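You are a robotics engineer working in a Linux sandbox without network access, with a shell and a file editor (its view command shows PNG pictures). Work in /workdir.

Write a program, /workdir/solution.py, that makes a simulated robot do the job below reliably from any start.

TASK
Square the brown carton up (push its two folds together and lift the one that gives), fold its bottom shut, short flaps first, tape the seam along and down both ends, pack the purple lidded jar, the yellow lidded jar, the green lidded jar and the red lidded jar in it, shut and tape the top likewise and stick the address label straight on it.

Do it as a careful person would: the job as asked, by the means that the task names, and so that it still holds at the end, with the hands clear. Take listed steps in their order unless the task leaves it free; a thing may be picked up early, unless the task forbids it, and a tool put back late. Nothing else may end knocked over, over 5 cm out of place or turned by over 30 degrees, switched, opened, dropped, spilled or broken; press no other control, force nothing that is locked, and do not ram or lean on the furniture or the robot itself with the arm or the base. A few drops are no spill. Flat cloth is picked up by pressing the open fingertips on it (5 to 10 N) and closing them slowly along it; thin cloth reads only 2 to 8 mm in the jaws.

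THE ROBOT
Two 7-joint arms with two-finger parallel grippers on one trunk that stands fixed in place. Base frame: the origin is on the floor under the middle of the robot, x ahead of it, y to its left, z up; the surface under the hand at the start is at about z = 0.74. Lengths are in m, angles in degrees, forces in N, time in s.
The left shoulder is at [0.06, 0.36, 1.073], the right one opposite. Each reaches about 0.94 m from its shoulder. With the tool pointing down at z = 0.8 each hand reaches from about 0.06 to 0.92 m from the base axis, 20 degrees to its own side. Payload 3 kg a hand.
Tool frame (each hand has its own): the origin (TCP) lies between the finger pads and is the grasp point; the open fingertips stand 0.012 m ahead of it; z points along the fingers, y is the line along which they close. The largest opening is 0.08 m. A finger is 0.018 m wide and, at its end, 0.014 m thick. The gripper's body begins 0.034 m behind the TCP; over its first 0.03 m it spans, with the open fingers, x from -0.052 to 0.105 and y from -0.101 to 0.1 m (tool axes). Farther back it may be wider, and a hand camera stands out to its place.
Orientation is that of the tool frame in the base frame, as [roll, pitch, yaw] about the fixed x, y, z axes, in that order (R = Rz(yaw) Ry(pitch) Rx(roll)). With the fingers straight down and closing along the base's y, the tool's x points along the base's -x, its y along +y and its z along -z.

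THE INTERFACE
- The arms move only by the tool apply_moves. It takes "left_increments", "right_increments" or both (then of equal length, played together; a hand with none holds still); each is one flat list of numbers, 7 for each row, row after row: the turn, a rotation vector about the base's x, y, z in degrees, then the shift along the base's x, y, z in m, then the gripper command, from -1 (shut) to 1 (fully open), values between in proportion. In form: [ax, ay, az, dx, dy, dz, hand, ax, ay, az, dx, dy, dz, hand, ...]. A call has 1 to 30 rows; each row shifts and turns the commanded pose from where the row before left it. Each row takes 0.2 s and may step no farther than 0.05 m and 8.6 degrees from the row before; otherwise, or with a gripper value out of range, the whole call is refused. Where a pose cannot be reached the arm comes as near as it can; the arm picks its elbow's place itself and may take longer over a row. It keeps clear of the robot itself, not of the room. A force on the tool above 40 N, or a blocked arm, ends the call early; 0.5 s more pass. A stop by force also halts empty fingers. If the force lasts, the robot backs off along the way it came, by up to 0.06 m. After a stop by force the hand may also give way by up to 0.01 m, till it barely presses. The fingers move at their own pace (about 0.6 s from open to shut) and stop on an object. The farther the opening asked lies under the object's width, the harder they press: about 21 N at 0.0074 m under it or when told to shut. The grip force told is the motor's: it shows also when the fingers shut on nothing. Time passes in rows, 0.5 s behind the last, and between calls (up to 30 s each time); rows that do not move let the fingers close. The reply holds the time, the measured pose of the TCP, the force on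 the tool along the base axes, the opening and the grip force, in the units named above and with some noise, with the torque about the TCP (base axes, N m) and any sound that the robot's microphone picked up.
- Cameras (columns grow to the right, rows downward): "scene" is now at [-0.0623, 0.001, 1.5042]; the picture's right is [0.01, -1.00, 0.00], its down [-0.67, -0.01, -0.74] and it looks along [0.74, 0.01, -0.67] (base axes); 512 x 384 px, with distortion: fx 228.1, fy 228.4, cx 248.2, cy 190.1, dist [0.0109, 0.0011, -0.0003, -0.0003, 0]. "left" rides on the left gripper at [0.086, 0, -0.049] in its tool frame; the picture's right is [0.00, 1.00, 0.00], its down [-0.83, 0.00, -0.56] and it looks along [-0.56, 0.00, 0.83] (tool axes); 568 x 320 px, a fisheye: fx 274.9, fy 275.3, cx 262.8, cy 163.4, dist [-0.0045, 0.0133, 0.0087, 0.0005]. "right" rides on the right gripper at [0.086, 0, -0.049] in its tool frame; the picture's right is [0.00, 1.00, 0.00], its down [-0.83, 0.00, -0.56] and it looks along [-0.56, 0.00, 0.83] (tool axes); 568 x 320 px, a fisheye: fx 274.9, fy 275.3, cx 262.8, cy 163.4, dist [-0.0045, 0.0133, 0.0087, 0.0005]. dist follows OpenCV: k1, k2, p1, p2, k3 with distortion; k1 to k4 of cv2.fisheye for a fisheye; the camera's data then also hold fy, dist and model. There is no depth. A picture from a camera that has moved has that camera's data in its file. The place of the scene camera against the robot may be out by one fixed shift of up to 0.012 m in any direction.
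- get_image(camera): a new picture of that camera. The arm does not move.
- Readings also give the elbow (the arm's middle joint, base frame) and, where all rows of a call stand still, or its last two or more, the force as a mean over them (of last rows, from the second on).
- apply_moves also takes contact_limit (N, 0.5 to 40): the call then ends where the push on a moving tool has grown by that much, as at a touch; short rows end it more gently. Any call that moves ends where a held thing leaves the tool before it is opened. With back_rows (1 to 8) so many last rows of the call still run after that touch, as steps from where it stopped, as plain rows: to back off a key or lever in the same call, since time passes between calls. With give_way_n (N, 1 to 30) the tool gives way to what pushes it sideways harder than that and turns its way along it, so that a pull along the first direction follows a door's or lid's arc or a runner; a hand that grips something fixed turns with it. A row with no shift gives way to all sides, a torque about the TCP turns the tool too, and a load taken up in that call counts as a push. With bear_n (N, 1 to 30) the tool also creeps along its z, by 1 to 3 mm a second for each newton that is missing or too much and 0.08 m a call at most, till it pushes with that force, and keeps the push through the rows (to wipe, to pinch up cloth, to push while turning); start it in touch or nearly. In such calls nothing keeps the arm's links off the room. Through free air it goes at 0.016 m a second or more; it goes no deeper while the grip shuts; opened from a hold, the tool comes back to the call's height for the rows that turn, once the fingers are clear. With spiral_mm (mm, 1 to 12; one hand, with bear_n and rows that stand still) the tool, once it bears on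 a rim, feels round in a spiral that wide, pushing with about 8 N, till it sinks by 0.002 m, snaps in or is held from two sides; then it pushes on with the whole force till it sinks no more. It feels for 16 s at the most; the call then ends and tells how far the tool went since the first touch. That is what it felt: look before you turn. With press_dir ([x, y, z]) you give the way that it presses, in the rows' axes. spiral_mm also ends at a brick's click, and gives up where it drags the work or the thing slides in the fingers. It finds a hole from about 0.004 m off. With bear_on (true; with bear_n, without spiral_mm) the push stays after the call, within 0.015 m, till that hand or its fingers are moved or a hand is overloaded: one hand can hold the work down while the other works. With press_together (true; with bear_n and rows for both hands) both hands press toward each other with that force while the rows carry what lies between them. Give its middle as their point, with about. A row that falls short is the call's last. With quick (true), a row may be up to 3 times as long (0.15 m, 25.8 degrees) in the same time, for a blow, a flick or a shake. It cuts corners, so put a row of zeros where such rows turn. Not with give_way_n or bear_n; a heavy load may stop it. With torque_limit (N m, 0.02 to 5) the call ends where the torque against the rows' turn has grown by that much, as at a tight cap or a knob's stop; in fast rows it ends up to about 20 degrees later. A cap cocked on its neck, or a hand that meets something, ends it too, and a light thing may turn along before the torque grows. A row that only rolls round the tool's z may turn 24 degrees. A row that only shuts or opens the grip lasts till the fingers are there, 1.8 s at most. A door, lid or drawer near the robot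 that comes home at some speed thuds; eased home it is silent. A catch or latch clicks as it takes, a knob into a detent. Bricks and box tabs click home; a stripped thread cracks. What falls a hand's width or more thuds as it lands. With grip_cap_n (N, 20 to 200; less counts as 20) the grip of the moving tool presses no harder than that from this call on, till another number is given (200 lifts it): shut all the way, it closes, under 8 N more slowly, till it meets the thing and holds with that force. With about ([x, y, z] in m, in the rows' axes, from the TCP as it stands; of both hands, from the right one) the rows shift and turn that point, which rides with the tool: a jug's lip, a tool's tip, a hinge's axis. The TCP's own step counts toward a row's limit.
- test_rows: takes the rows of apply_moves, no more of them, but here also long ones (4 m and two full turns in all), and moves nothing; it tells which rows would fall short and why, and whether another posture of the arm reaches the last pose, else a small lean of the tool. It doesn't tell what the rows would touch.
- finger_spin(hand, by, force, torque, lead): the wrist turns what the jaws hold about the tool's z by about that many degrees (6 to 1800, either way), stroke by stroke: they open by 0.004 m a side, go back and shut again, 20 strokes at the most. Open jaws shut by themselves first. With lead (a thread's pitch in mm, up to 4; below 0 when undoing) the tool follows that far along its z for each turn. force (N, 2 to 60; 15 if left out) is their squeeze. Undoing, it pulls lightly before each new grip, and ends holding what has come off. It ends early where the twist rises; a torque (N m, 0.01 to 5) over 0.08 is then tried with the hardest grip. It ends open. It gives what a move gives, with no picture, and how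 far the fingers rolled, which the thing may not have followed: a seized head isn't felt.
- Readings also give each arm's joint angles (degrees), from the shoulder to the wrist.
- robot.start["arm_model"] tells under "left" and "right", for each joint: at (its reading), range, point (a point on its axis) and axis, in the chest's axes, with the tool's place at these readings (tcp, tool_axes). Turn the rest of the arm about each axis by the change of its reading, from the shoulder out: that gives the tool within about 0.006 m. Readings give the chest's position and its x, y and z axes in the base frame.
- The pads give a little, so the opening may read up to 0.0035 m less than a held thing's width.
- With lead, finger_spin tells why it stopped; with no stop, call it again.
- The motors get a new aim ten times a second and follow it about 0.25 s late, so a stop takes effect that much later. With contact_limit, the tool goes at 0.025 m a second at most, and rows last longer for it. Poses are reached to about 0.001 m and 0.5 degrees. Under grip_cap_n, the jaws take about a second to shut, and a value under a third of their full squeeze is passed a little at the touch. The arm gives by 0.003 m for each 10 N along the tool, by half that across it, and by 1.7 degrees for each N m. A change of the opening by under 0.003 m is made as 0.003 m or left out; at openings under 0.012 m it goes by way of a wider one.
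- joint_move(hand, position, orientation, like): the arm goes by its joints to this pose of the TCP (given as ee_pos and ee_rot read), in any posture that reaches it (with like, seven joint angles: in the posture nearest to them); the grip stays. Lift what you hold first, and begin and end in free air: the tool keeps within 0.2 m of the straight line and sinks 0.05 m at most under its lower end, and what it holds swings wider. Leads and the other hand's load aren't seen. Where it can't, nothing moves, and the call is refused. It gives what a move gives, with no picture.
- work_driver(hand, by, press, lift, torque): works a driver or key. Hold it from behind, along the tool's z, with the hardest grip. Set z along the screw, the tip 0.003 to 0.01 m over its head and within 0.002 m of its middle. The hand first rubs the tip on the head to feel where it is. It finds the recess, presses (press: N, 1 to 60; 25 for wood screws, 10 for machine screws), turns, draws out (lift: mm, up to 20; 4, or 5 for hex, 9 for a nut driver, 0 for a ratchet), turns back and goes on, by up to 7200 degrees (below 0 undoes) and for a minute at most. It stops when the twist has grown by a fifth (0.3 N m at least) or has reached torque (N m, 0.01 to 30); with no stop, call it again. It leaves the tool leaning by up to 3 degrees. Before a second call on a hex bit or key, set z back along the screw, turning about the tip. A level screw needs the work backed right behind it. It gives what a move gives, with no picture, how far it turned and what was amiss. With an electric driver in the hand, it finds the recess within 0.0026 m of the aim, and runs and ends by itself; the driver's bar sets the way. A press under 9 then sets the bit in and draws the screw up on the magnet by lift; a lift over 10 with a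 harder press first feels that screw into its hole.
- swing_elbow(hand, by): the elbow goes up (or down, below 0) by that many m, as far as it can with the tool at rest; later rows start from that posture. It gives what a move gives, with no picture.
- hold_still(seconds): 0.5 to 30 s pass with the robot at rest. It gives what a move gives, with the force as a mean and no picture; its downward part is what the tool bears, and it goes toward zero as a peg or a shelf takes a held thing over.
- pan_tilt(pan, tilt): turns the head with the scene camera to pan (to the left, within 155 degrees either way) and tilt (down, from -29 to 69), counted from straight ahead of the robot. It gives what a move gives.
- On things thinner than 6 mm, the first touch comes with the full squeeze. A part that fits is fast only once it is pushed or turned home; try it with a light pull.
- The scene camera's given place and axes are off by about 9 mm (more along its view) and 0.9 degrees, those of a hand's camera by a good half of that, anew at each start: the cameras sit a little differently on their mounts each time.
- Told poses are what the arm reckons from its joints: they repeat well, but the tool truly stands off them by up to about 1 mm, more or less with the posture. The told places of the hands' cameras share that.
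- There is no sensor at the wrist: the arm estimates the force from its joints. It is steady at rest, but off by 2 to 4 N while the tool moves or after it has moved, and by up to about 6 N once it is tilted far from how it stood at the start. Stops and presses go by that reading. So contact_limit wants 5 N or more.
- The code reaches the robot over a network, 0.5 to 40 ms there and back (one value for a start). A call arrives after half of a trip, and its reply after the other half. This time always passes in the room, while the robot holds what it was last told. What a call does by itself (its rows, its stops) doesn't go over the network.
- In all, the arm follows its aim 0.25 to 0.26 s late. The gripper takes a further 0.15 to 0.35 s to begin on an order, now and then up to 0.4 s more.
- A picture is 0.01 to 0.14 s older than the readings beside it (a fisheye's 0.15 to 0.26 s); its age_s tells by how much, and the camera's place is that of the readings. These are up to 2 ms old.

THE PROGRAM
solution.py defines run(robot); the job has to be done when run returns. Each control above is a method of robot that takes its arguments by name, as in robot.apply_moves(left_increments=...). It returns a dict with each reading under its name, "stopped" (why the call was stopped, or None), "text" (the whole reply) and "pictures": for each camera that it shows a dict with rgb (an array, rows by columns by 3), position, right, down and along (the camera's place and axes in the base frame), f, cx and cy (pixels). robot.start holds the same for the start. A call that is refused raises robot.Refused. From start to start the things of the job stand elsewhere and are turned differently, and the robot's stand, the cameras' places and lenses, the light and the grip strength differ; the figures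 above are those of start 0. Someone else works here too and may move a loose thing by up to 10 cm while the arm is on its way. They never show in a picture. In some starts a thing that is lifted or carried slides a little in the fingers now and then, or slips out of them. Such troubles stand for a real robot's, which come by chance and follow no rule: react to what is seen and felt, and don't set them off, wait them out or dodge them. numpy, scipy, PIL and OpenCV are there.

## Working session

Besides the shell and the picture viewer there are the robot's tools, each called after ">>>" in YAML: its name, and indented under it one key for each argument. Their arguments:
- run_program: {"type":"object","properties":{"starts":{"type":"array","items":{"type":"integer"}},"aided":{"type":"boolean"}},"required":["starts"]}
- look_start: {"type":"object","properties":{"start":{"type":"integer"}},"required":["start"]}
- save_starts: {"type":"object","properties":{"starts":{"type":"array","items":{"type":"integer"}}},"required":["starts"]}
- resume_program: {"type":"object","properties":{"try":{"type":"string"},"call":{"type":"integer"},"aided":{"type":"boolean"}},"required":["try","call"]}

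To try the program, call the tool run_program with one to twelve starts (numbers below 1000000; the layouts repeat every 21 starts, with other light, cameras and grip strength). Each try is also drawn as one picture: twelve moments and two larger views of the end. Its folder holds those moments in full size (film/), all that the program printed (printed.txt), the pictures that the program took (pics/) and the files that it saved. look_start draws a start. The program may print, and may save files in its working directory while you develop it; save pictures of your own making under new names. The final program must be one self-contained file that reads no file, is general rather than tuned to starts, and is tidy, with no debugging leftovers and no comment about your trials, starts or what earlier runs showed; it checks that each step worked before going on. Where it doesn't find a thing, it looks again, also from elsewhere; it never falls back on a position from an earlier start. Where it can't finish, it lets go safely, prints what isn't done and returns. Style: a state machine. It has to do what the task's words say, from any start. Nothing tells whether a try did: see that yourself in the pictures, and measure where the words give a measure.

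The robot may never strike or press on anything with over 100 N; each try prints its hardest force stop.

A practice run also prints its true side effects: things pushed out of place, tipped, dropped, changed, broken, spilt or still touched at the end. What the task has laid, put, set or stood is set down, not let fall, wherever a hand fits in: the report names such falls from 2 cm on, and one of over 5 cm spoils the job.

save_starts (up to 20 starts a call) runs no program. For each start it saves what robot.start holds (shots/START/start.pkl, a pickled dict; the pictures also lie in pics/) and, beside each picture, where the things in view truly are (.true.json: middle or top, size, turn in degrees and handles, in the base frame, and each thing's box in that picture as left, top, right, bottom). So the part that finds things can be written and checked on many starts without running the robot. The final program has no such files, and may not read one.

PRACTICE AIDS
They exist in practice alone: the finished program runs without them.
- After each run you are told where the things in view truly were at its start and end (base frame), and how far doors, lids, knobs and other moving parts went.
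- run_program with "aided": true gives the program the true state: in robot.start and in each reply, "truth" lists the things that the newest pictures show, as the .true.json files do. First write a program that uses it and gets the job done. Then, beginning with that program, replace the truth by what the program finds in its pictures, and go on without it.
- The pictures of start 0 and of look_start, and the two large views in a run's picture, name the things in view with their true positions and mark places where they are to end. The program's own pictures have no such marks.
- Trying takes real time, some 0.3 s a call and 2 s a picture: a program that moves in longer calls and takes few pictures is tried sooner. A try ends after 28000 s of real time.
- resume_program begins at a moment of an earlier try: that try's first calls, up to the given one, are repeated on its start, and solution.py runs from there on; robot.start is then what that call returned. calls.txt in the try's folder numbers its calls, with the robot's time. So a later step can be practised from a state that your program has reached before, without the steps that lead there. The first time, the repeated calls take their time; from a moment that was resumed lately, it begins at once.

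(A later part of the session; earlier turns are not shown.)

```bash
cd /workdir; sed -n 1,430p src/c_job.py
```

```text
# ---------------------------------------------------------------- the job

# Where the carton stands, bottom up and upright, to have both ends of its seam in reach of the tape gun:
# its middle's distance from the table's front edge, its y and the seam's heading.
WORK_SPOT = {False: (0.103, -0.064, -6.0), True: (0.09, -0.075, -4.0)}
OVERHEAD = 1.05         # the TCP clears all things at this height
SQUARE = 72.0           # walls that rest at this angle are pushed square by their flaps
GUN_DROOP = 16.0        # the gun sags in the fingers by this angle when it is lifted

ROLLER_PUSH = 7.5
AT_WALL = HALF_LENGTH + CARD / 2 + ROLLER_RADIUS    # where the roller touches an end wall
JAR_PINCH = 0.013       # the fingers take this much of a lid, so that the hand stays above the carton's rim
JAR_PLACES = dict(zip(JARS, ((-0.04, -0.031), (-0.04, 0.031), (0.033, -0.031), (0.033, 0.031))))

LABEL_PINCH = 0.014
LABEL_PLACE = (-0.004, -0.028)

SURVEY = ((0.52, 0.3, 1.03, 0), (0.62, 0.24, 0.93, 70), (0.56, 0.33, 0.88, 0), (0.62, 0.42, 0.93, -70),
          (0.6, 0.2, 1.03, -20))

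GUN_VIEWS = ((0.6, -0.42, 1.0, 0), (0.66, -0.45, 1.08, 40), (0.72, -0.22, 1.1, 0), (0.76, -0.28, 1.04, 70))
# How far ahead of its resting place and how high the handle's end goes while the gun's nose trails on the table.
TRAIL = ((0.2, 0.335), (0.08, 0.305), (-0.01, 0.277), (-0.09, 0.22), (-0.12, 0.16), (-0.09, 0.09), (0, 0.03))

LABEL_POSTURE = (-50, 57, 58, 108, -135, 25, 10)
PINCH_POSTURE = (65, 54, -7, 116, -118, 80, 84)
CLASP_POSTURE = {"left": (10, 52, 12, 86, 61, 62, -130), "right": (-11, 33, 21, 121, 90, 43, -148)}
PLAIN_POSTURE = {"left": (-20, 15, 0, 110, 0, 55, -20), "right": (10, 15, 0, 110, 0, 55, 10)}

Load = collections.namedtuple("Load", "name hand width origin")


class Job:
    """The state machine: each state is a method that does one step and names the next state."""

    def __init__(self, robot):
        self.arms = Arms(robot)
        self.eyes = Eyes(self.arms)
        self.state, self.visits = "survey", collections.Counter()
        self.edge = self.flat = self.carton = None
        self.gun = self.gun_home = self.load = self.jar_foot = None
        self.jut = self.hanging = 0.0
        self.gun_astray = self.taped = self.labelled = False
        self.packed = []

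    def work(self):
        while self.state != "done":
            try:
                self.state = self.step()
            except Setback as trouble:
                print(f"Setback in {self.state}: {trouble}")
                self.state = "done" if self.state == "give_up" else "recover"

    def step(self):
        stage = (self.state, self.carton is not None and self.carton.upright, len(self.packed))
        self.visits[stage] += 1
        if self.visits[stage] > (25 if self.state == "take_stock" else 6):
            return "give_up"
        return getattr(self, self.state)()

    def recover(self):
        """Goes on with what a hand still holds, or else clears the hands and looks at how things stand."""
        arms, load = self.arms, self.load
        arms.wait(1)
        if load is None or not arms.holds(load.hand, load.width):
            self.load = None
            self.withdraw()
            return "take_stock" if self.carton else "size_up" if self.edge else "survey"
        with contextlib.suppress(Setback):
            arms.move(load.hand, arms.shifted(load.hand, 0.12 * Z), step=0.015)
        if load.name in JARS:
            arms.go(left=(vec(0.6, 0.25, 0.98),), step=0.025)
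            self.hover("right")
            return "put_jar"
        if load.name == "carton":
            return "stand_carton"
        if load.name == "stray gun":
            return "bring_gun"
        u, v = self.carton.locate(arms.aim["right"][0])
        if v > -0.2:
            arms.go(right=self.nose_down(self.carton.at(max(u, -0.14), -0.2, 0), 0.19), step=0.025)
        return "return_gun"

    def withdraw(self):
        arms = self.arms
        arms.both(lambda h: [(None, None, min(OPEN, opening(arms.gap(h) + 0.012)))] * 4)
        for hand in HANDS:
            position, tool = arms.aim[hand]
            clear = position - 0.04 * tool[:, 2]
            if position[2] < OVERHEAD - 0.03:
                with contextlib.suppress(Setback):      # a stretched arm rises as far as it can
                    arms.move(hand, [(clear,), (level(clear, OVERHEAD),)], step=0.02)
        for hand in HANDS:
            arms.swing(hand, vec(0.52, SIDE[hand] * 0.3, OVERHEAD), DOWN, PLAIN_POSTURE[hand])

    def give_up(self):
        upright = self.carton is not None and self.carton.upright
        steps = {"squaring the carton up": self.carton is not None,
                 "shutting and taping the bottom": upright or self.taped,
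                 **{f"packing the {colour} jar": colour in self.packed for colour in JARS},
                 "shutting and taping the top": upright and self.taped,
                 "putting the tape gun back": not self.gun_astray,
                 "sticking the label on straight": self.labelled}
        print("Not done: " + "; ".join(step for step, done in steps.items() if not done))
        if self.load:
            hand, (position, tool) = self.load.hand, self.load.origin
            self.arms.move(hand, [(position + 0.15 * Z, tool), (position + 0.02 * Z,)], step=0.02)
            self.set_down(position)
        self.withdraw()
        return "done"

    # ---- holding

    def grasp(self, name, hand, width):
        """Shuts the hand on a thing and lifts it a little, to see that it holds."""
        arms = self.arms
        arms.set_grip(hand, SHUT)
        if not arms.holds(hand, width):
            raise Setback(f"the {name} is not between the fingers")
        self.load = Load(name, hand, width, arms.aim[hand])
        arms.move(hand, arms.shifted(hand, 0.03 * Z), step=0.01)

    def set_down(self, place):
        """Lowers the load till it is there or stands on something, and lets it go."""
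        _, hand, width, _ = self.load
        self.arms.move(hand, (place,), step=0.004, contact_limit=12)
        self.load = None
        self.arms.set_grip(hand, opening(min(0.06, width + 0.026)))

    # ---- looking

    def survey(self):
        """Shows each hand's camera its side of the table from several sides, to learn how it truly sits."""
        arms, views = self.arms, {h: [] for h in HANDS}
        for x, y, z, turn in SURVEY:
            arms.both(lambda h: (vec(x, SIDE[h] * y - 0.03, z), rot(Z, SIDE[h] * turn) @ DOWN, OPEN))
            for view, hand in zip(self.eyes.shoot(*HANDS), HANDS):
                views[hand].append(view)
        if not all(self.eyes.calibrate(hand, views[hand]) for hand in HANDS):
            raise Setback("the pictures of the table do not agree")
        self.edge = self.eyes.table_edge(views["left"] + views["right"])
        self.flat = Flat(vec(self.edge + 0.17, 0.01, 0), 0.0)
        return "size_up"

    def find(self, name, finder, *viewpoints):
        """Looks from one viewpoint after the other, each the poses of one or both hands, till the thing is seen."""
        arms = self.arms
        for poses in viewpoints:
            arms.go(**{h: [(level(arms.aim[h][0], max(position[2], arms.aim[h][0][2])),), (position, tool, OPEN)]
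                       for h, (position, tool) in poses.items()})
            found = finder(self.eyes.shoot(*poses))
            if found is not None:
                return found
        raise Setback(f"the {name} is not to be seen")

    def size_up(self):
        """Looks at the lying carton and names the step that is due."""
        guess = self.flat
        self.flat = flat = self.find(
            "flat carton", lambda views: self.eyes.flat(views, guess),
            *({h: (guess.at(-0.04, SIDE[h] * 0.13 - 0.06, z), leaning(heading(SIDE[h] * turn), 0)) for h in HANDS}
              for z, turn in ((0.97, 110), (1.08, 130))))
        off = np.abs(flat.middle - self.at_edge().middle)
        if flat.angle < 14:
            return "square_up" if off.max() < 0.013 and abs(flat.yaw) < 5 else "draw_near"
        return "pinch_flap" if off[0] < 0.025 and off[1] < 0.06 and abs(flat.yaw) < 12 else "draw_near"

    def hover(self, *hands):
        """Raises the hands beside the standing carton, their cameras toward it, and finds it."""
        for _ in range(3):
            guess = self.carton
            self.carton = self.find(
                "carton", lambda views: self.eyes.carton(views, guess),
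                *({h: (guess.at(-0.03, SIDE[h] * aside, z), leaning(SIDE[h] * guess.v, lean)) for h in hands}
                  for aside, z, lean in ((0.09, 0.14, 5), (0.14, 0.22, 0))))
            if np.linalg.norm(self.carton.lid - guess.lid) < 0.03:
                break
        return self.carton

    def take_stock(self):
        """Looks at the standing carton and names the step that is due."""
        carton = self.hover(*HANDS)
        long, short = ([carton.flaps[flap] for flap in pair.values()] for pair in (LONG_FLAP, SHORT_FLAP))
        if self.gun_astray:
            return "seize_gun"
        if self.taped:
            return "fetch_label" if carton.upright else "turn_over"
        if carton.shut:
            return "check_tape"
        if carton.upright and len(self.packed) < len(JARS):
            if max(long + short) > SPLAYED:
                return "splay_long" if max(long) > SPLAYED else "splay_short"
            self.packed = [colour for colour in JARS if self.eyes.in_carton(self.eyes.latest, colour, carton)]
            if len(self.packed) < len(JARS):
                return "take_jar"
        if min(long) > FOLDED:
            return "hold_shut"
        if min(short) > FOLDED:
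            return "fold_long"
        if max(long) > SPLAYED:
            return "splay_long"
        return "raise_short" if min(short) < -FOLDED else "fold_short"

    def expect(self, flaps, angle):
        self.carton.flaps.update(dict.fromkeys(flaps.values(), angle))
        return "take_stock"

    # ---- squaring up

    def at_edge(self, angle=2.0):
        return Flat(vec(self.edge + 0.06, 0, 0), 0.0, angle)

    def on_work_spot(self, upright):
        inset, y, yaw = WORK_SPOT[upright]
        return Carton(vec(self.edge + inset, y, 0), yaw, upright)

    def draw_near(self):
        """Slides the lying carton square to the table's edge, till its bottom flaps overhang it."""
        arms, flat, goal = self.arms, self.flat, self.at_edge(self.flat.angle)
        angle = flat.angle if flat.angle > 45 else 2.0
        spot, top = (-0.01, -0.015 - 0.07 * cosd(angle)), TABLE + 2 * CARD + 0.14 * sind(angle) + TIP
        arms.go(left=(vec(0.6, 0.25, 0.97),),
                right=[(flat.at(*spot, top + 0.1), flat.turn @ DOWN, OPEN), (flat.at(*spot, top + 0.011),)])
        arms.go(right=(flat.at(*spot, top - 0.006),), step=0.005)
        arms.go(right=(goal.at(*spot, top - 0.006), DOWN), step=0.015, turn=3)
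        self.flat = goal
        return "size_up"

    def square_up(self):
        """Pushes the two folds together and lifts the right one, which gives."""
        arms, flat = self.arms, self.flat

        def left_tip(lean, squeeze):
            tool = flat.turn @ rot(X, -lean) @ DOWN
            return flat.at(0, 0.1237 - squeeze, TABLE - 0.0002) - tool @ vec(0, FINGER_THICK, TIP), tool

        def right_tip(angle, squeeze):
            height = TABLE + TIP + 0.0013 + 0.14 * (sind(angle) - 0.035)
            return flat.at(0, -0.109 - 0.14 * cosd(angle) + squeeze, height), flat.turn @ DOWN

        arms.go(left=(flat.at(0, 0.125, 0.8), flat.turn @ DOWN, SHUT),
                right=(flat.at(0, -0.265, 0.8), flat.turn @ DOWN, SHUT))
        for left, right, step in ((0.762, 0.762, 0.02), (0.7545, 0.7545, 0.003), (0.7515, 0.7533, 0.001)):
            arms.go(left=(flat.at(0, 0.12, left),), right=(flat.at(0, -0.26, right),), step=step)
        squeeze = 0.0
        for _ in range(12):
            arms.go(left=left_tip(0, squeeze), right=right_tip(2, squeeze), step=0.004)
            push = (arms.force("left") - arms.force("right")) @ flat.turn[:, 1] / 2
            if push > 26:
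                break
            squeeze += min(0.005, (29 - push) / 4000)
        for angle, lean, share in ((6, 0, 1), (12, 0, 1), (20, 0, 0.8), (30, 12, 0.5), (42, 19, 0.4), (55, 24, 0.35)):
            arms.go(left=left_tip(lean, squeeze * share), right=right_tip(angle, squeeze * share), step=0.005, turn=2)
        arms.wait(3)
        arms.go(right=[right_tip(angle, 0) for angle in (50, 40, 30, 22)], step=0.01)
        arms.go(left=arms.shifted("left", flat.turn @ vec(0, 0.02, 0.01)),
                right=arms.shifted("right", flat.turn @ vec(0, -0.03, 0)))
        flat.angle = 22.0
        return "size_up"

    def pinch_flap(self):
        """Takes the carton by its lowest flap, where that overhangs the table."""
        arms, flat = self.arms, self.flat
        pinch, back = flat.at(-0.1055, -0.015, TABLE + CARD / 2), -flat.turn[:, 0]
        arms.go(left=(vec(0.45, 0.1, 0.95), DOWN, opening(0.016)), right=(flat.at(-0.05, -0.28, 0.95), DOWN))
        arms.swing("left", pinch + 0.06 * back + 0.03 * Z, flat.turn @ frame(X, Y), PINCH_POSTURE)
        arms.go(left=(pinch + 0.04 * back,))
        arms.go(left=(pinch,), step=0.015)
        arms.set_grip("left", SHUT)
        if not arms.holds("left", CARD):
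            raise Setback("the flap is not between the fingers")
        return "crease" if flat.angle < SQUARE else "upend"

    def crease(self):
        """Bends the walls past square and holds them there, so that they stay square."""
        arms, flat = self.arms, self.flat

        def on_wall(angle):
            if angle < 90:
                return (flat.at(-0.02, -0.112 - 0.14 * cosd(angle), 0.754 + max(0.0, 0.14 * sind(angle) - 0.025)),)
            return (flat.at(-0.02, -0.110 - 0.11 * cosd(angle), 0.754 + 0.11 * sind(angle) + (angle - 90) / 20000),)

        arms.go(right=[(flat.at(-0.02, -0.27, 0.92), flat.turn @ DOWN, SHUT), (flat.at(-0.02, -0.26, 0.775),)])
        arms.go(right=[on_wall(angle) for angle in (20, 30, 42, 55, 70, 85, 100, 112, 125, 132)], step=0.015)
        arms.wait(25)
        arms.go(right=[on_wall(angle) for angle in (120, 100, 80, 70)], step=0.03)
        flat.angle = 86.0
        flat.angle = self.find("opened carton", lambda views: self.eyes.flat(views, flat),
                               *({"right": (flat.at(-0.04, y, z), leaning(heading(-110), 0))}
                                 for y, z in ((-0.16, 1.05), (-0.25, 1.0)))).angle
        return "crease" if flat.angle < SQUARE else "upend"

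    def upend(self):
        """Swings the carton up, till it hangs from the flap."""
        arms, flat = self.arms, self.flat
        pinch, tool = arms.aim["left"]
        ahead, across = flat.turn[:, 0], flat.turn[:, 1]
        arms.go(right=(vec(0.55, -0.44, 1.0), DOWN))
        self.grasp("carton", "left", CARD)
        arms.go(left=[(pinch + 0.06 * sind(a) * ahead + (0.04 + 0.226 * sind(a)) * Z, rot(across, a) @ tool)
                      for a in range(0, 91, 15)])
        return "stand_carton"

    def stand_carton(self):
        """Stands the carton, bottom up, on the work spot."""
        carton = self.on_work_spot(upright=False)
        place = carton.at(0.007, -HALF_WIDTH, 0.0572)
        self.arms.go(left=(place + 0.04 * Z, frame(-Z, -carton.u)))
        self.arms.go(left=(place + 0.015 * Z,), step=0.01)
        self.carton = carton
        self.set_down(place)
        return "take_stock"

    # ---- flaps

    def press_flaps(self, flaps, angles, radius, face, lean, grip, step=0.015):
        """Takes both hands' fingertips along with their flaps; a pair gives left's and right's value."""
        self.arms.both(lambda h: [self.carton.on_flap(flaps[h], of(h, a), radius, face, of(h, lean)) + (grip,)
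                                  for a in angles], step=step)

    def over_flaps(self, goal_of, grip):
        """Brings both hands over their goals beside the flaps, well apart on the way, and lowers them."""
        carton = self.carton

        def path(hand):
            position, tool = goal_of(hand)
            above = level(position, carton.lid[2] + 0.11)
            away = level(position - carton.lid, 0)
            wide = above + max(0.0, 0.125 - np.linalg.norm(away)) * unit(away)
            return [(wide, tool, grip), (above,)]

        self.arms.both(path)
        self.arms.both(goal_of, step=0.02)

    def bend_out(self, flaps, lean, last_lean, farthest):
        carton = self.carton
        self.over_flaps(lambda h: carton.on_flap(flaps[h], max(0, carton.flaps[flaps[h]]), 0.055, -1, of(h, lean), 0.005), SHUT)
        for angle, share in ((-20, 0.25), (-45, 0.75), (-70, 1), (-90, 1)):
            self.press_flaps(flaps, (angle + 10, angle), 0.052, -1, between(lean, last_lean, share), SHUT)
        self.press_flaps(flaps, [between((-90, -90), farthest, 0.5), farthest], 0.052, -1, last_lean, SHUT)
        self.arms.wait(8)
        self.press_flaps(flaps, (-90, -70, -45), 0.052, -1, last_lean, SHUT, step=0.02)

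    def splay_long(self):
        """Bends the long flaps outward, out of the way of the short ones and of the hand that packs."""
        upright = self.carton.upright
        self.bend_out(LONG_FLAP, (20, 20), (0, 0), (-118, -118) if upright else (-90, -90))
        return self.expect(LONG_FLAP, -70 if upright else -52)

    def splay_short(self):
        self.bend_out(SHORT_FLAP, (26, 8), (22, 0), (-125, -102))
        return self.expect(SHORT_FLAP, -65)

    def beside(self, flap, lean):
        """Where a finger can come down outside a splayed flap without meeting it."""
        position, tool = self.carton.at_rim(flap, -78, 0.036, lean)
        return position + (0.012 + 0.036 * sind(max(lean, 0))) * self.carton.hinge(flap)[1], tool

    def catch(self, flap, lean, last_lean):
        """The path on which a finger comes from outside against a splayed flap's edge and raises it."""
        return [self.carton.at_rim(flap, angle, lap, between(lean, last_lean, share))
                for angle, lap, share in ((-78, 0.036, 0), (-66, 0.034, 0), (-55, 0.031, 0.15), (-42, 0.027, 0.4),
                                          (-30, 0.023, 0.7), (-15, 0.018, 1))]

    def raise_short(self):
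        lean = (20, -14)
        self.over_flaps(lambda h: self.beside(SHORT_FLAP[h], of(h, lean)), SHUT)
        self.arms.both(lambda h: self.catch(SHORT_FLAP[h], of(h, lean), of(h, (24, 4))), step=0.01)
        self.press_flaps(SHORT_FLAP, (0, 20), 0.052, 1, (27, 7), SHUT, step=0.01)
        self.press_flaps(SHORT_FLAP, (35, 50), 0.052, 1, (34, 10), SHUT, step=0.01)
        self.arms.wait(3)
        self.press_flaps(SHORT_FLAP, (30, 10, -10), 0.055, 1, (28, 6), SHUT)
        return self.expect(SHORT_FLAP, 6)

    def fold_short(self):
        """Open fingers, held square, also push the carton square; the hands lean out to keep the wrists apart."""
        grip = opening(0.06)
        self.over_flaps(lambda h: self.carton.on_flap(SHORT_FLAP[h], min(0, self.carton.flaps[SHORT_FLAP[h]]),
                                                      0.057, 1, of(h, (22, 1)), 0.012), grip)
        for angles, radius, lean in (((10, 20, 33), 0.052, (28, 8)), ((45, 58, 70), 0.05, (37, 13)),
                                     ((82,), 0.048, (39, 15)), ((92, 100), 0.045, (40, 16))):
            self.press_flaps(SHORT_FLAP, angles, radius, 1, lean, grip, step=0.01)
        self.arms.wait(8)
        self.press_flaps(SHORT_FLAP, (75, 50), 0.05, 1, (38, 13), grip, step=0.02)
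        return self.expect(SHORT_FLAP, 55)

    def fold_one(self, hand, most_lean):
        arms, carton, flap = self.arms, self.carton, LONG_FLAP[hand]
        start, tool = self.beside(flap, 14)
        arms.move(hand, (level(start, carton.lid[2] + 0.08), tool, SHUT))
        arms.move(hand, (start,), step=0.02)
        arms.move(hand, self.catch(flap, 14, 14), step=0.01)
        for angle, radius, share in ((0, 0.055, 0.4), (24, 0.05, 0.6), (36, 0.05, 0.72), (50, 0.048, 0.86),
                                     (65, 0.046, 1), (80, 0.045, 1), (90, 0.045, 1)):
            arms.move(hand, carton.on_flap(flap, angle, radius, 1, share * most_lean), step=0.008)

    def fold_long(self):
        """One hand holds both short flaps down while the other folds a long one onto them."""
        arms, carton = self.arms, self.carton
        tool = leaning(-carton.v, 3)
        arms.go(left=(carton.at(0, 0.16, 0.12),), right=(carton.at(0, -0.052, 0.08), tool, OPEN))
        arms.go(right=(carton.at(0, -0.052, 0.001),), step=0.008)
        self.fold_one("left", 38)
        arms.go(right=(carton.at(0, -0.072, 0.07),))
        self.fold_one("right", 34)
        arms.wait(10)
        self.press_flaps(LONG_FLAP, (70, 50), 0.045, 1, 34, SHUT, step=0.02)
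        return self.expect(LONG_FLAP, 45)

    # ---- taping

    def press_down(self, hand, force, most):
        """Lowers a hand that is about to touch till it bears down with that force."""
        arms = self.arms
        rest, depth = arms.force(hand)[2], 0.0
        while depth < most:
            missing = force - (arms.force(hand)[2] - rest)
            if missing < 2:
                return
            stride = min(0.008, missing / 1800)
            depth += stride
            arms.move(hand, arms.shifted(hand, -stride * Z), step=0.004)
        if arms.force(hand)[2] - rest < force / 2:
            raise Setback("nothing is under the hand")

    def hold_shut(self):
        """The left hand presses both long flaps down, a finger on each, and so also holds the carton in place."""
        arms, carton = self.arms, self.carton
```

```bash
cd /workdir; sed -n 430,830p src/c_job.py
```

```text
        arms, carton = self.arms, self.carton
        tool = leaning(-carton.u, 20)
        arms.go(left=[(carton.at(-0.06, 0.05, 0.12), None, OPEN), (carton.at(-0.06, 0, 0.085), tool)],
                right=[(carton.at(-0.03, -0.25, 0.14),), (level(vec(0.6, -0.42, 0), 1.0), DOWN)])
        arms.go(left=(carton.at(-0.06, 0, 0.02),), step=0.008)
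        self.press_down("left", 20, 0.03)
        return "take_gun"

    def find_gun(self):
        views = []

        def finder(latest):
            views.extend(latest)
            return self.eyes.gun(latest) if len(views) < len(GUN_VIEWS) else self.eyes.gun(views, fallen=True)

        return self.find("tape gun", finder, *({"right": (vec(x, y, z), rot(Z, turn) @ DOWN)} for x, y, z, turn in GUN_VIEWS))

    @staticmethod
    def tipped(place, yaw, pitch, clearance):
        """The tool's pose over `place` that has the gun nose down by `pitch` and so far above the table."""
        gun = rot(Z, yaw) @ rot(Y, pitch)
        return level(place, TABLE + clearance + (gun @ (GUN_HOLD - GUN_NOSE))[2]), gun @ rot(Y, -GUN_DROOP) @ DOWN

    def on_handle(self, gun):
        return self.tipped(gun.at(GUN_HOLD), gun.yaw, 0, 0)

    def nose_down(self, place, clearance):
        return self.tipped(place, self.carton.yaw - 90, 90, clearance)

    def tipping(self, place, yaw):
        """The path from lying to hanging, on which the gun stays close above the table."""
        return [self.tipped(place, between(yaw, self.carton.yaw - 90, share), 90 * share, 0.03)
                for share in np.linspace(0, 1, 9)]

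    def gun_seated(self):
        return self.eyes.handle_seated(self.eyes.shoot("right")[0])

    def check_seat(self):
        if not self.gun_seated():
            raise Setback("the tape gun has slid in the fingers")

    def grasp_gun(self, name, hold, tool, width=HANDLE[1]):
        self.arms.go(right=(hold - 0.05 * tool[:, 2], tool))
        if not self.arms.go(right=(hold,), step=0.015, contact_limit=10):
            raise Setback("the fingers have met something above the handle")
        self.gun_astray = True
        self.grasp(name, "right", width)

    def take_gun(self):
        arms = self.arms
        for _ in range(3):
            gun = self.find_gun()
            if gun.quarters or abs(gun.pitch) > 5:
                break
            hold, tool = self.on_handle(gun)
            arms.go(right=(hold - 0.14 * tool[:, 2], tool, opening(0.05)))
            gun = self.eyes.gun_again(self.eyes.shoot("right"), gun)
            if gun is not None:
                self.gun_home, self.jut = self.gun_home or gun, 0.0
                self.grasp_gun("tape gun", *self.on_handle(gun))
                arms.go(right=self.tipping(hold, gun.yaw))
                return "carry_gun"
        self.gun_astray = self.gun_home is not None
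        raise Setback("the tape gun does not lie ready")

    def carry_gun(self):
        """Takes the hanging gun, just above the label feeder, round the carton's far corner."""
        arms, over_feeder = self.arms, FEEDER_TOP + 0.015 - TABLE
        arms.go(right=self.nose_down(arms.aim["right"][0], over_feeder))
        self.check_seat()
        arms.go(right=[self.nose_down(self.carton.at(AT_WALL + 0.055, v, 0), over_feeder) for v in (-0.15, -0.04)], step=0.03)
        return "tape_far_end"

    def roller_at(self, u, z, tilt, twist=0.0):
        """The tool's pose that has the gun's roller there on the seam, its handle tilted toward +u."""
        carton = self.carton
        gun = frame(-carton.v, -(Z * cosd(tilt) + carton.u * sind(tilt)))
        return (carton.at(u, 0, z) + gun @ (GUN_HOLD - GUN_ROLLER - self.jut * X),
                gun @ rot(Y, -GUN_DROOP) @ DOWN @ rot(Z, twist))

    def roll(self, *places, step=0.005):
        self.arms.go(right=[self.roller_at(*place) for place in places], step=step, turn=3)

    def roll_on_lid(self, *places):
        """Rolls under a steady push; the hand's height then tells how far the gun has slid in the fingers."""
        arms, path = self.arms, [self.roller_at(u, ROLLER_RADIUS, tilt) for u, tilt in places]
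        arms.bear_down("right", path, max(1.0, ROLLER_PUSH + GUN_WEIGHT + self.hanging), step=0.005, turn=3)
        rise = (arms.aim["right"][0] - path[-1][0])[2] / cosd(places[-1][1])
        if self.jut + rise < -0.025:
            raise Setback("the lid is not under the roller")
        self.jut += rise

    def tape_far_end(self):
        """Starts the tape on the far wall; twisting the handle in the jaws is what presses the roller on."""
        arms = self.arms
        twist = max(6.0, 17 - 1.1 * (arms.reading["right_gripper_force"] - 21))
        arms.go(right=self.roller_at(AT_WALL + 0.012, -0.05, 5), step=0.02)
        for more in (0, 6):
            self.check_seat()
            self.roll((AT_WALL - 0.003, -0.05, 5), (AT_WALL - 0.003, -0.05, 5, twist + more))
            arms.sounds.clear()
            self.roll((AT_WALL - 0.003, -0.002, 5, twist + more + 7))
            if arms.heard("rip"):
                break
            self.roll((AT_WALL + 0.003, -0.002, 5), (AT_WALL + 0.003, -0.045, 5))
        else:
            raise Setback("the tape does not stick")
        self.roll((AT_WALL - 0.003, 0.016, 5), (AT_WALL - 0.005, 0.036, 5))
        self.check_seat()
        self.roll((0.088, 0.036, 3))
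        self.jut, self.hanging = 0.036 - ROLLER_RADIUS, arms.force("right")[2]
        return "tape_seam"

    def tape_seam(self):
        """Halfway, the tape holds the flaps, and the left hand goes aside to hold the carton by its rim."""
        arms, carton = self.arms, self.carton
        carton.shut, carton.flaps = True, dict.fromkeys(FLAPS, 90.0)
        self.roll_on_lid(*[(0.088, 3)] * 12)
        self.roll_on_lid((0.02, 3))
        tool = leaning(carton.v, 40)
        rim = carton.at(0.02, 0.055, 0) - tool @ vec(FINGER_HALF, 0, TIP)
        arms.go(left=arms.shifted("left", 0.02 * Z), step=0.01)
        arms.go(left=[arms.shifted("left", 0.05 * Z), (carton.at(-0.1, 0.12, 0.08), rot(Z, -45) @ arms.aim["left"][1]),
                      (rim + 0.05 * Z + 0.04 * carton.v, tool, opening(0.05)), (rim + 0.008 * Z,)])
        self.press_down("left", 22, 0.035)
        self.roll_on_lid((-0.02, -4), (-0.055, -14))
        self.roll_on_lid((-0.082, -23))
        return "tape_near_end"

    def tape_near_end(self):
        """Rolls down the near wall, pressing till the jaws just give, and breaks the tape off."""
        arms, carton = self.arms, self.carton
        depth, tilt = -0.008, -84
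        self.roll((-0.094, 0.009, -28), (-0.106, 0.014, -42), (depth - AT_WALL, 0.008, -62), (depth - AT_WALL, -0.008, tilt),
                  step=0.008)
        gap, rest = arms.gap("right"), arms.force("right") @ carton.u
        for z in (-0.008, -0.019, -0.03, -0.041, -0.052):
            self.roll((depth - AT_WALL, z, tilt))
            while depth < 0.02 and arms.gap("right") < gap + 0.001:
                push = rest - arms.force("right") @ carton.u
                if push > ROLLER_PUSH - 1:
                    break
                depth += 0.004 if push < 2 else 0.002
                self.roll((depth - AT_WALL, z, tilt))
        arms.sounds.clear()
        self.roll((-AT_WALL - 0.02, -0.052, -70), (-AT_WALL - 0.04, -0.03, -50), (-AT_WALL - 0.04, 0.07, -25), step=0.012)
        if not arms.heard("snap"):
            raise Setback("the tape has not parted")
        over_lid = carton.lid[2] + 0.03 - TABLE
        arms.go(right=[self.nose_down(carton.at(u, v, 0), over_lid) for u, v in ((-0.03, -0.04), (0.01, -0.16))])
        arms.go(left=arms.shifted("left", 0.02 * Z), step=0.01)
        arms.go(left=(carton.at(0, 0.16, 0.14), leaning(carton.v, 10)))
        return "return_gun"

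    def return_gun(self):
        """A gun that has slid in the fingers hangs too low to be laid down by its handle."""
        arms, home = self.arms, self.gun_home
        hold, _ = self.on_handle(home)
        if self.gun_seated() and arms.go(right=self.nose_down(arms.aim["right"][0], 0.03), contact_limit=6):
            arms.go(right=self.tipping(hold, home.yaw)[::-1])
            self.set_down(hold)
            arms.go(right=(hold + 0.08 * Z,))
            return "seize_gun"
        start, here = self.trail()[0], arms.aim["right"][0]
        way = np.linspace(level(here, max(here[2], start[2])), start - 0.13 * X, 9)
        arms.go(right=[(place, tool) for place, (_, tool) in zip(way, self.tipping(hold, 0)[::-1])], step=0.015, turn=4)
        return "trail_gun"

    def trail(self):
        return [level(self.gun_home.at(GUN_TAIL) + ahead * X, TABLE + z) for ahead, z in TRAIL]

    def trail_gun(self):
        """Lays down a gun that hangs from its handle's end: the hand backs away, and the nose stays behind."""
        arms, (*path, end) = self.arms, self.trail()
        arms.go(right=[(place,) for place in (*path, end + 0.02 * Z)], step=0.01)
        self.set_down(end)
        arms.go(right=(end + 0.08 * Z,))
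        return "seize_gun"

    def seize_gun(self):
        """Takes the gun up by its handle, however it lies, unless it lies where it was found."""
        arms, home = self.arms, self.gun_home
        self.gun = gun = self.find_gun()
        if gun.quarters == 0 and abs(gun.pitch) < 5 and gun.near(home, 0.025, 10):
            self.gun_astray = False
            return "take_stock"
        flip = gun.quarters == 2 and gun.near(home, 0.05, 20)
        hold = gun.at(GUN_TAIL if flip else GUN_WAIST)
        gun.yaw = np.clip(gun.yaw, -122, 192)       # the closing jaws turn the gun by the rest
        tool = min((rot(Z, gun.yaw) @ rot(Y, max(0, gun.pitch) + lean) @ DOWN for lean in range(-16, 21, 4)),
                   key=lambda tool: max(UPRIGHT_REACH, np.linalg.norm((hold - WRIST * tool[:, 2] - SHOULDER["right"])[:2])))
        arms.go(right=self.turning(between(hold, SHOULDER["right"], 0.15), OVERHEAD, 0, gun.yaw))
        arms.go(right=(hold - 0.12 * tool[:, 2], tool, opening(0.06)))
        self.grasp_gun("stray gun", level(hold, max(hold[2], TABLE + 0.02)), tool, HANDLE[1 + gun.quarters % 2])
        return "flip_gun" if flip else "bring_gun"

    @staticmethod
    def turning(place, z, yaw, last_yaw, lean=0.0):
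        return [(level(place, z), rot(Z, turn) @ rot(Y, -lean) @ DOWN) for turn in np.linspace(yaw, last_yaw, 4)]

    def bring_gun(self):
        """Lowers the gun onto its place; one that stood on edge is tilted there, so that it sinks onto its plate."""
        arms, home, quarters = self.arms, self.gun_home, self.gun.quarters
        here, place = arms.aim["right"][0], home.at(GUN_WAIST)
        height = max(here[2], OVERHEAD if self.carton.locate(here)[1] > -0.2 else 0.93)
        arms.go(right=[(level(between(here, SHOULDER["right"], 0.05), height),), (level(place, height),)], step=0.025)
        arms.go(right=self.turning(place, height, self.gun.yaw, home.yaw, GUN_DROOP), turn=5)
        tool, rest = arms.aim["right"][1], 0.0
        if quarters % 2:
            tool, rest = rot(heading(home.yaw), -35 * quarters) @ tool, 0.035 - 0.015 * quarters
        arms.go(right=(place + (rest + 0.09) * Z, tool), step=0.02)
        self.set_down(place + rest * Z)
        arms.go(right=arms.shifted("right", -0.1 * tool[:, 2]), step=0.01)
        return "seize_gun"

    def flip_gun(self):
        """Raises a gun that lies on its roll till it hangs, and turns it about, to lay it down on its other side."""
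        arms, (start, *path) = self.arms, self.trail()
        arms.go(right=[(place,) for place in path[-3::-1]], step=0.015)
        arms.go(right=self.turning(between(start, path[0], 0.8), start[2], self.gun.yaw, 180), step=0.015)
        arms.go(right=[(None, rot(Y, 10) @ frame(-Z, X)), (start, rot(Y, -20) @ frame(-Z, X))], step=0.015, turn=4)
        return "trail_gun"

    def check_tape(self):
        """The tape has to lie along the whole seam and down both end walls."""
        carton, eyes = self.carton, self.eyes
        shares = [eyes.taped(eyes.latest, carton, (carton.at(-0.09, 0, 0), carton.at(0.09, 0, 0)), Z)]
        self.arms.go(left=(carton.at(-0.14, 0.03, 0.1), leaning(-carton.u, 10)),
                     right=(carton.at(0.13, -0.03, 0.1), leaning(carton.u, -5)))
        views = eyes.shoot(*HANDS)
        for end in (-1, 1):
            u = end * (HALF_LENGTH + CARD / 2)
            shares.append(eyes.taped(views, carton, (carton.at(u, 0, -0.008), carton.at(u, 0, -0.042)), end * carton.u))
        self.taped = min(shares) > 0.9
        if self.taped:
            return "take_stock"
        self.hover(*HANDS)
        return "hold_shut"

    # ---- turning over

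    def turn_over(self):
        """Clasps the long walls between both hands and rolls the carton onto its bottom."""
        arms, carton, goal = self.arms, self.carton, self.on_work_spot(upright=True)

        def clasp(height, place, roll, pitch, slack):
            """Both hands' poses; their fingertips grip only while they meet the wall nearly square."""
            across, poses = place.v, {}
            reach = HALF_WIDTH + CARD / 2 + TIP * cosd(pitch) + FINGER_HALF * abs(sind(pitch)) + slack
            for hand in HANDS:
                outward = SIDE[hand] * across
                tool = rot(across, roll) @ frame(-outward * cosd(pitch) - Z * sind(pitch), -Z)
                poses[hand] = (level(place.lid, height) + reach * outward, tool)
            return poses

        def through(*stages, **options):
            arms.both(lambda h: [clasp(*stage)[h] for stage in stages], **options)

        low, high, squeeze = 0.846, 0.93, -0.006
        rest = TABLE + carton.lid[2] - low + 0.003
        for hand in HANDS:
            arms.move(hand, (carton.at(-0.03, SIDE[hand] * 0.2, 0.14), leaning(-carton.u, 0), OPEN))
            arms.swing(hand, *clasp(0.97, carton, 0, 30, 0.08)[hand], CLASP_POSTURE[hand])
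        through((high, carton, 0, 20, 0.03), (low, carton, 0, 11, 0.012))
        through((low, carton, 0, 11, squeeze), step=0.004)
        through((low + 0.02, carton, 0, 11, squeeze), step=0.006)
        through((high, goal, 0, 8, squeeze), step=0.015, turn=3)
        through(*[(high, goal, roll, 8 - 16 * roll / 180, squeeze) for roll in range(5, 181, 5)], turn=5.1)
        through((rest + 0.015, goal, 180, -11, squeeze), step=0.015)
        through((rest, goal, 180, -11, squeeze), step=0.004)
        through((rest, goal, 180, -11, 0.01), step=0.004)
        through((rest + 0.03, goal, 180, -30, 0.03), (rest + 0.16, goal, 180, -35, 0.1))
        self.carton, self.taped = goal, False
        for hand in HANDS:
            arms.swing(hand, goal.at(-0.03, SIDE[hand] * 0.2, 0.17), leaning(-goal.u, 0), PLAIN_POSTURE[hand])
        return "take_stock"

    # ---- packing

    def find_jar(self, colour):
        return self.find(f"{colour} jar", lambda views: self.eyes.jar(views, colour, vec(0.78, 0.24, 0), 0.25),
                         *({"left": (vec(x, y, z), rot(Z, turn) @ DOWN)}
                           for x, y, z, turn in ((0.68, 0.24, 0.98, 0), (0.7, 0.3, 1.06, -50), (0.66, 0.1, 1.06, 0))))

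    @staticmethod
    def on_lid(lid):
        """The hand tips forward where the jar is too far for it upright."""
        away = level(lid - SHOULDER["left"], 0)
        tip = math.degrees(math.asin(np.clip((np.linalg.norm(away) - UPRIGHT_REACH) / WRIST, 0, 0.6)))
        return lid + (TIP - JAR_PINCH) * Z, leaning(-unit(away), tip)

    def take_jar(self):
        arms, colour = self.arms, next(colour for colour in JARS if colour not in self.packed)
        lid = self.find_jar(colour)
        for _ in range(3):
            hold, tool = self.on_lid(lid)
            arms.go(left=(hold + 0.06 * Z, tool, opening(0.068)))
            lid = self.eyes.jar(self.eyes.shoot("left"), colour, lid, 0.12)
            if lid is None:
                lid = self.find_jar(colour)
            elif np.linalg.norm(self.on_lid(lid)[0] - hold) < 0.012:
                break
        hold, tool = self.on_lid(lid)
        arms.go(left=(hold + 0.025 * Z, tool), step=0.015)
        if not arms.go(left=(hold,), step=0.005, contact_limit=8):
            raise Setback("the fingers have met something above the lid")
        self.jar_foot = tool.T @ (lid - JAR_HEIGHT * Z - hold)
        self.grasp(colour, "left", 2 * LID_RADIUS)
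        arms.go(left=(level(hold + 0.03 * unit(SHOULDER["left"] - hold), 0.96),), step=0.025)
        return "put_jar"

    def put_jar(self):
        arms, carton = self.arms, self.carton
        u, v = JAR_PLACES[self.load.name]
        tool = leaning(-np.sign(v) * carton.v, 0)
        place = level(carton.at(u, v, 0), TABLE + 2 * CARD) - tool @ self.jar_foot
        arms.go(right=(vec(0.55, -0.33, 1.0), DOWN))
        arms.go(left=(level(place, 0.96), tool), step=0.025)
        if not arms.go(left=(place + 0.016 * Z,), step=0.005, contact_limit=12):
            raise Setback("the jar has met something on its way into the carton")
        self.set_down(place)
        arms.go(left=(place + 0.05 * Z,), step=0.01)
        arms.go(left=[(level(place, 0.96),), (carton.at(-0.03, 0.06, 0.14), DOWN)])
        return "take_stock"

    # ---- labelling

    def fetch_label(self):
        """Pinches the label's overhanging end and peels it off the feeder."""
        arms = self.arms
        middle, yaw = self.find("label", lambda views: self.eyes.label(views, vec(0.82, -0.29, FEEDER_TOP), 0, 0.15, 40),
                                *({"right": (vec(0.66, y, z), DOWN)} for y, z in ((-0.29, 0.98), (-0.36, 1.06))))
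        ahead = heading(yaw)
        tool = frame(ahead * cosd(42) - Z * sind(42), -heading(yaw + 90))

        def tips(x, z):
            return middle + (x + LABEL_PINCH - LABEL_LENGTH / 2) * ahead + z * Z - TIP * tool[:, 2], tool

        arms.go(left=(self.carton.at(0, 0.2, 0.14),), right=(vec(0.6, -0.33, 1.0), rot(Z, 90) @ DOWN, opening(0.03)))
        arms.swing("right", *tips(-0.06, 0.13), LABEL_POSTURE)
        arms.go(right=tips(-0.04, 0.07))
        seen = self.eyes.label(self.eyes.shoot("right"), middle, yaw, 0.012, 4)
        if seen is None:
            raise Setback("the label is no longer where it was")
        middle = seen[0]
        arms.go(right=tips(-0.035, 0), step=0.02)
        arms.go(right=tips(0, 0), step=0.008)
        arms.set_grip("right", opening(0.016))
        arms.go(right=[tips(0.002, 0.01), tips(0.006, 0.02)], step=0.005)
        arms.set_grip("right", SHUT)
        arms.go(right=[tips(*place) for place in ((0.01, 0.04), (0.015, 0.07), (0, 0.11), (-0.03, 0.15))], step=0.008)
        return "lay_label"

    def lay_label(self):
        """Touches the hanging end down and rolls the label onto the lid; the left hand keeps it there."""
        arms, carton = self.arms, self.carton
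        tool = frame(carton.u * cosd(35) - Z * sind(35), -carton.v)
        end = LABEL_PLACE[0] + LABEL_LENGTH / 2

        def tips(back, z):
            return carton.at(end - back, LABEL_PLACE[1], z) - TIP * tool[:, 2], tool

        arms.go(right=tips(0.068, 0.13))
        arms.go(right=[tips(*place) for place in ((0.068, 0.07), (0.082, 0.05), (0.092, 0.03), (0.0965, 0.017))], step=0.004)
        press = rot(carton.u, -12) @ frame(-Z, carton.u)
        arms.go(left=[(carton.at(0.06, 0.14, 0.08), press, SHUT), (carton.at(end, LABEL_PLACE[1], 0.05),),
                      (carton.at(end - 0.013, LABEL_PLACE[1], 0.018),)])
        self.press_down("left", 8, 0.015)
        arms.set_grip("right", opening(0.014))
        arms.go(right=[tips(0.105, 0.019), tips(0.12, 0.02), tips(0.15, 0.03)], step=0.003)
        arms.go(left=arms.shifted("left", 0.05 * Z), right=tips(0.2, 0.12))
        arms.go(left=[(carton.at(0.03, 0.14, 0.12),), (carton.at(-0.03, 0.2, 0.14), leaning(carton.v, 5), OPEN)])
        return "smooth_label"

    def smooth_label(self):
        arms, carton = self.arms, self.carton
        tool = leaning(-carton.u, 0)
        arms.swing("right", carton.at(-0.06, -0.05, 0.14), tool, PLAIN_POSTURE["right"])
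        for gap in (0.004, 0.042):
            path = []
            for u in LABEL_PLACE[0] + np.linspace(1, -1, 7) * (LABEL_LENGTH / 2 - 0.008):
                path += [(carton.at(u, LABEL_PLACE[1], z), tool, opening(gap)) for z in (0.018, 0.005, 0.005, 0.018)]
            arms.go(right=(carton.at(0, LABEL_PLACE[1], 0.04), tool, opening(gap)))
            arms.go(right=path, step=0.005)
        return "check_label"

    def check_label(self):
        carton = self.hover(*HANDS)
        seen = self.eyes.label(self.eyes.latest, carton.at(*LABEL_PLACE, 0), carton.yaw, 0.04, 40)
        if seen is None:
            raise Setback("the label is not on the lid")
        self.labelled = abs(seen[1] - carton.yaw) < 5
        return "stand_clear" if self.labelled else "give_up"

    def stand_clear(self):
        self.arms.both(lambda h: (vec(0.5, SIDE[h] * 0.3, OVERHEAD), DOWN, OPEN))
        return "done"


def run(robot):
    Job(robot).work()
```

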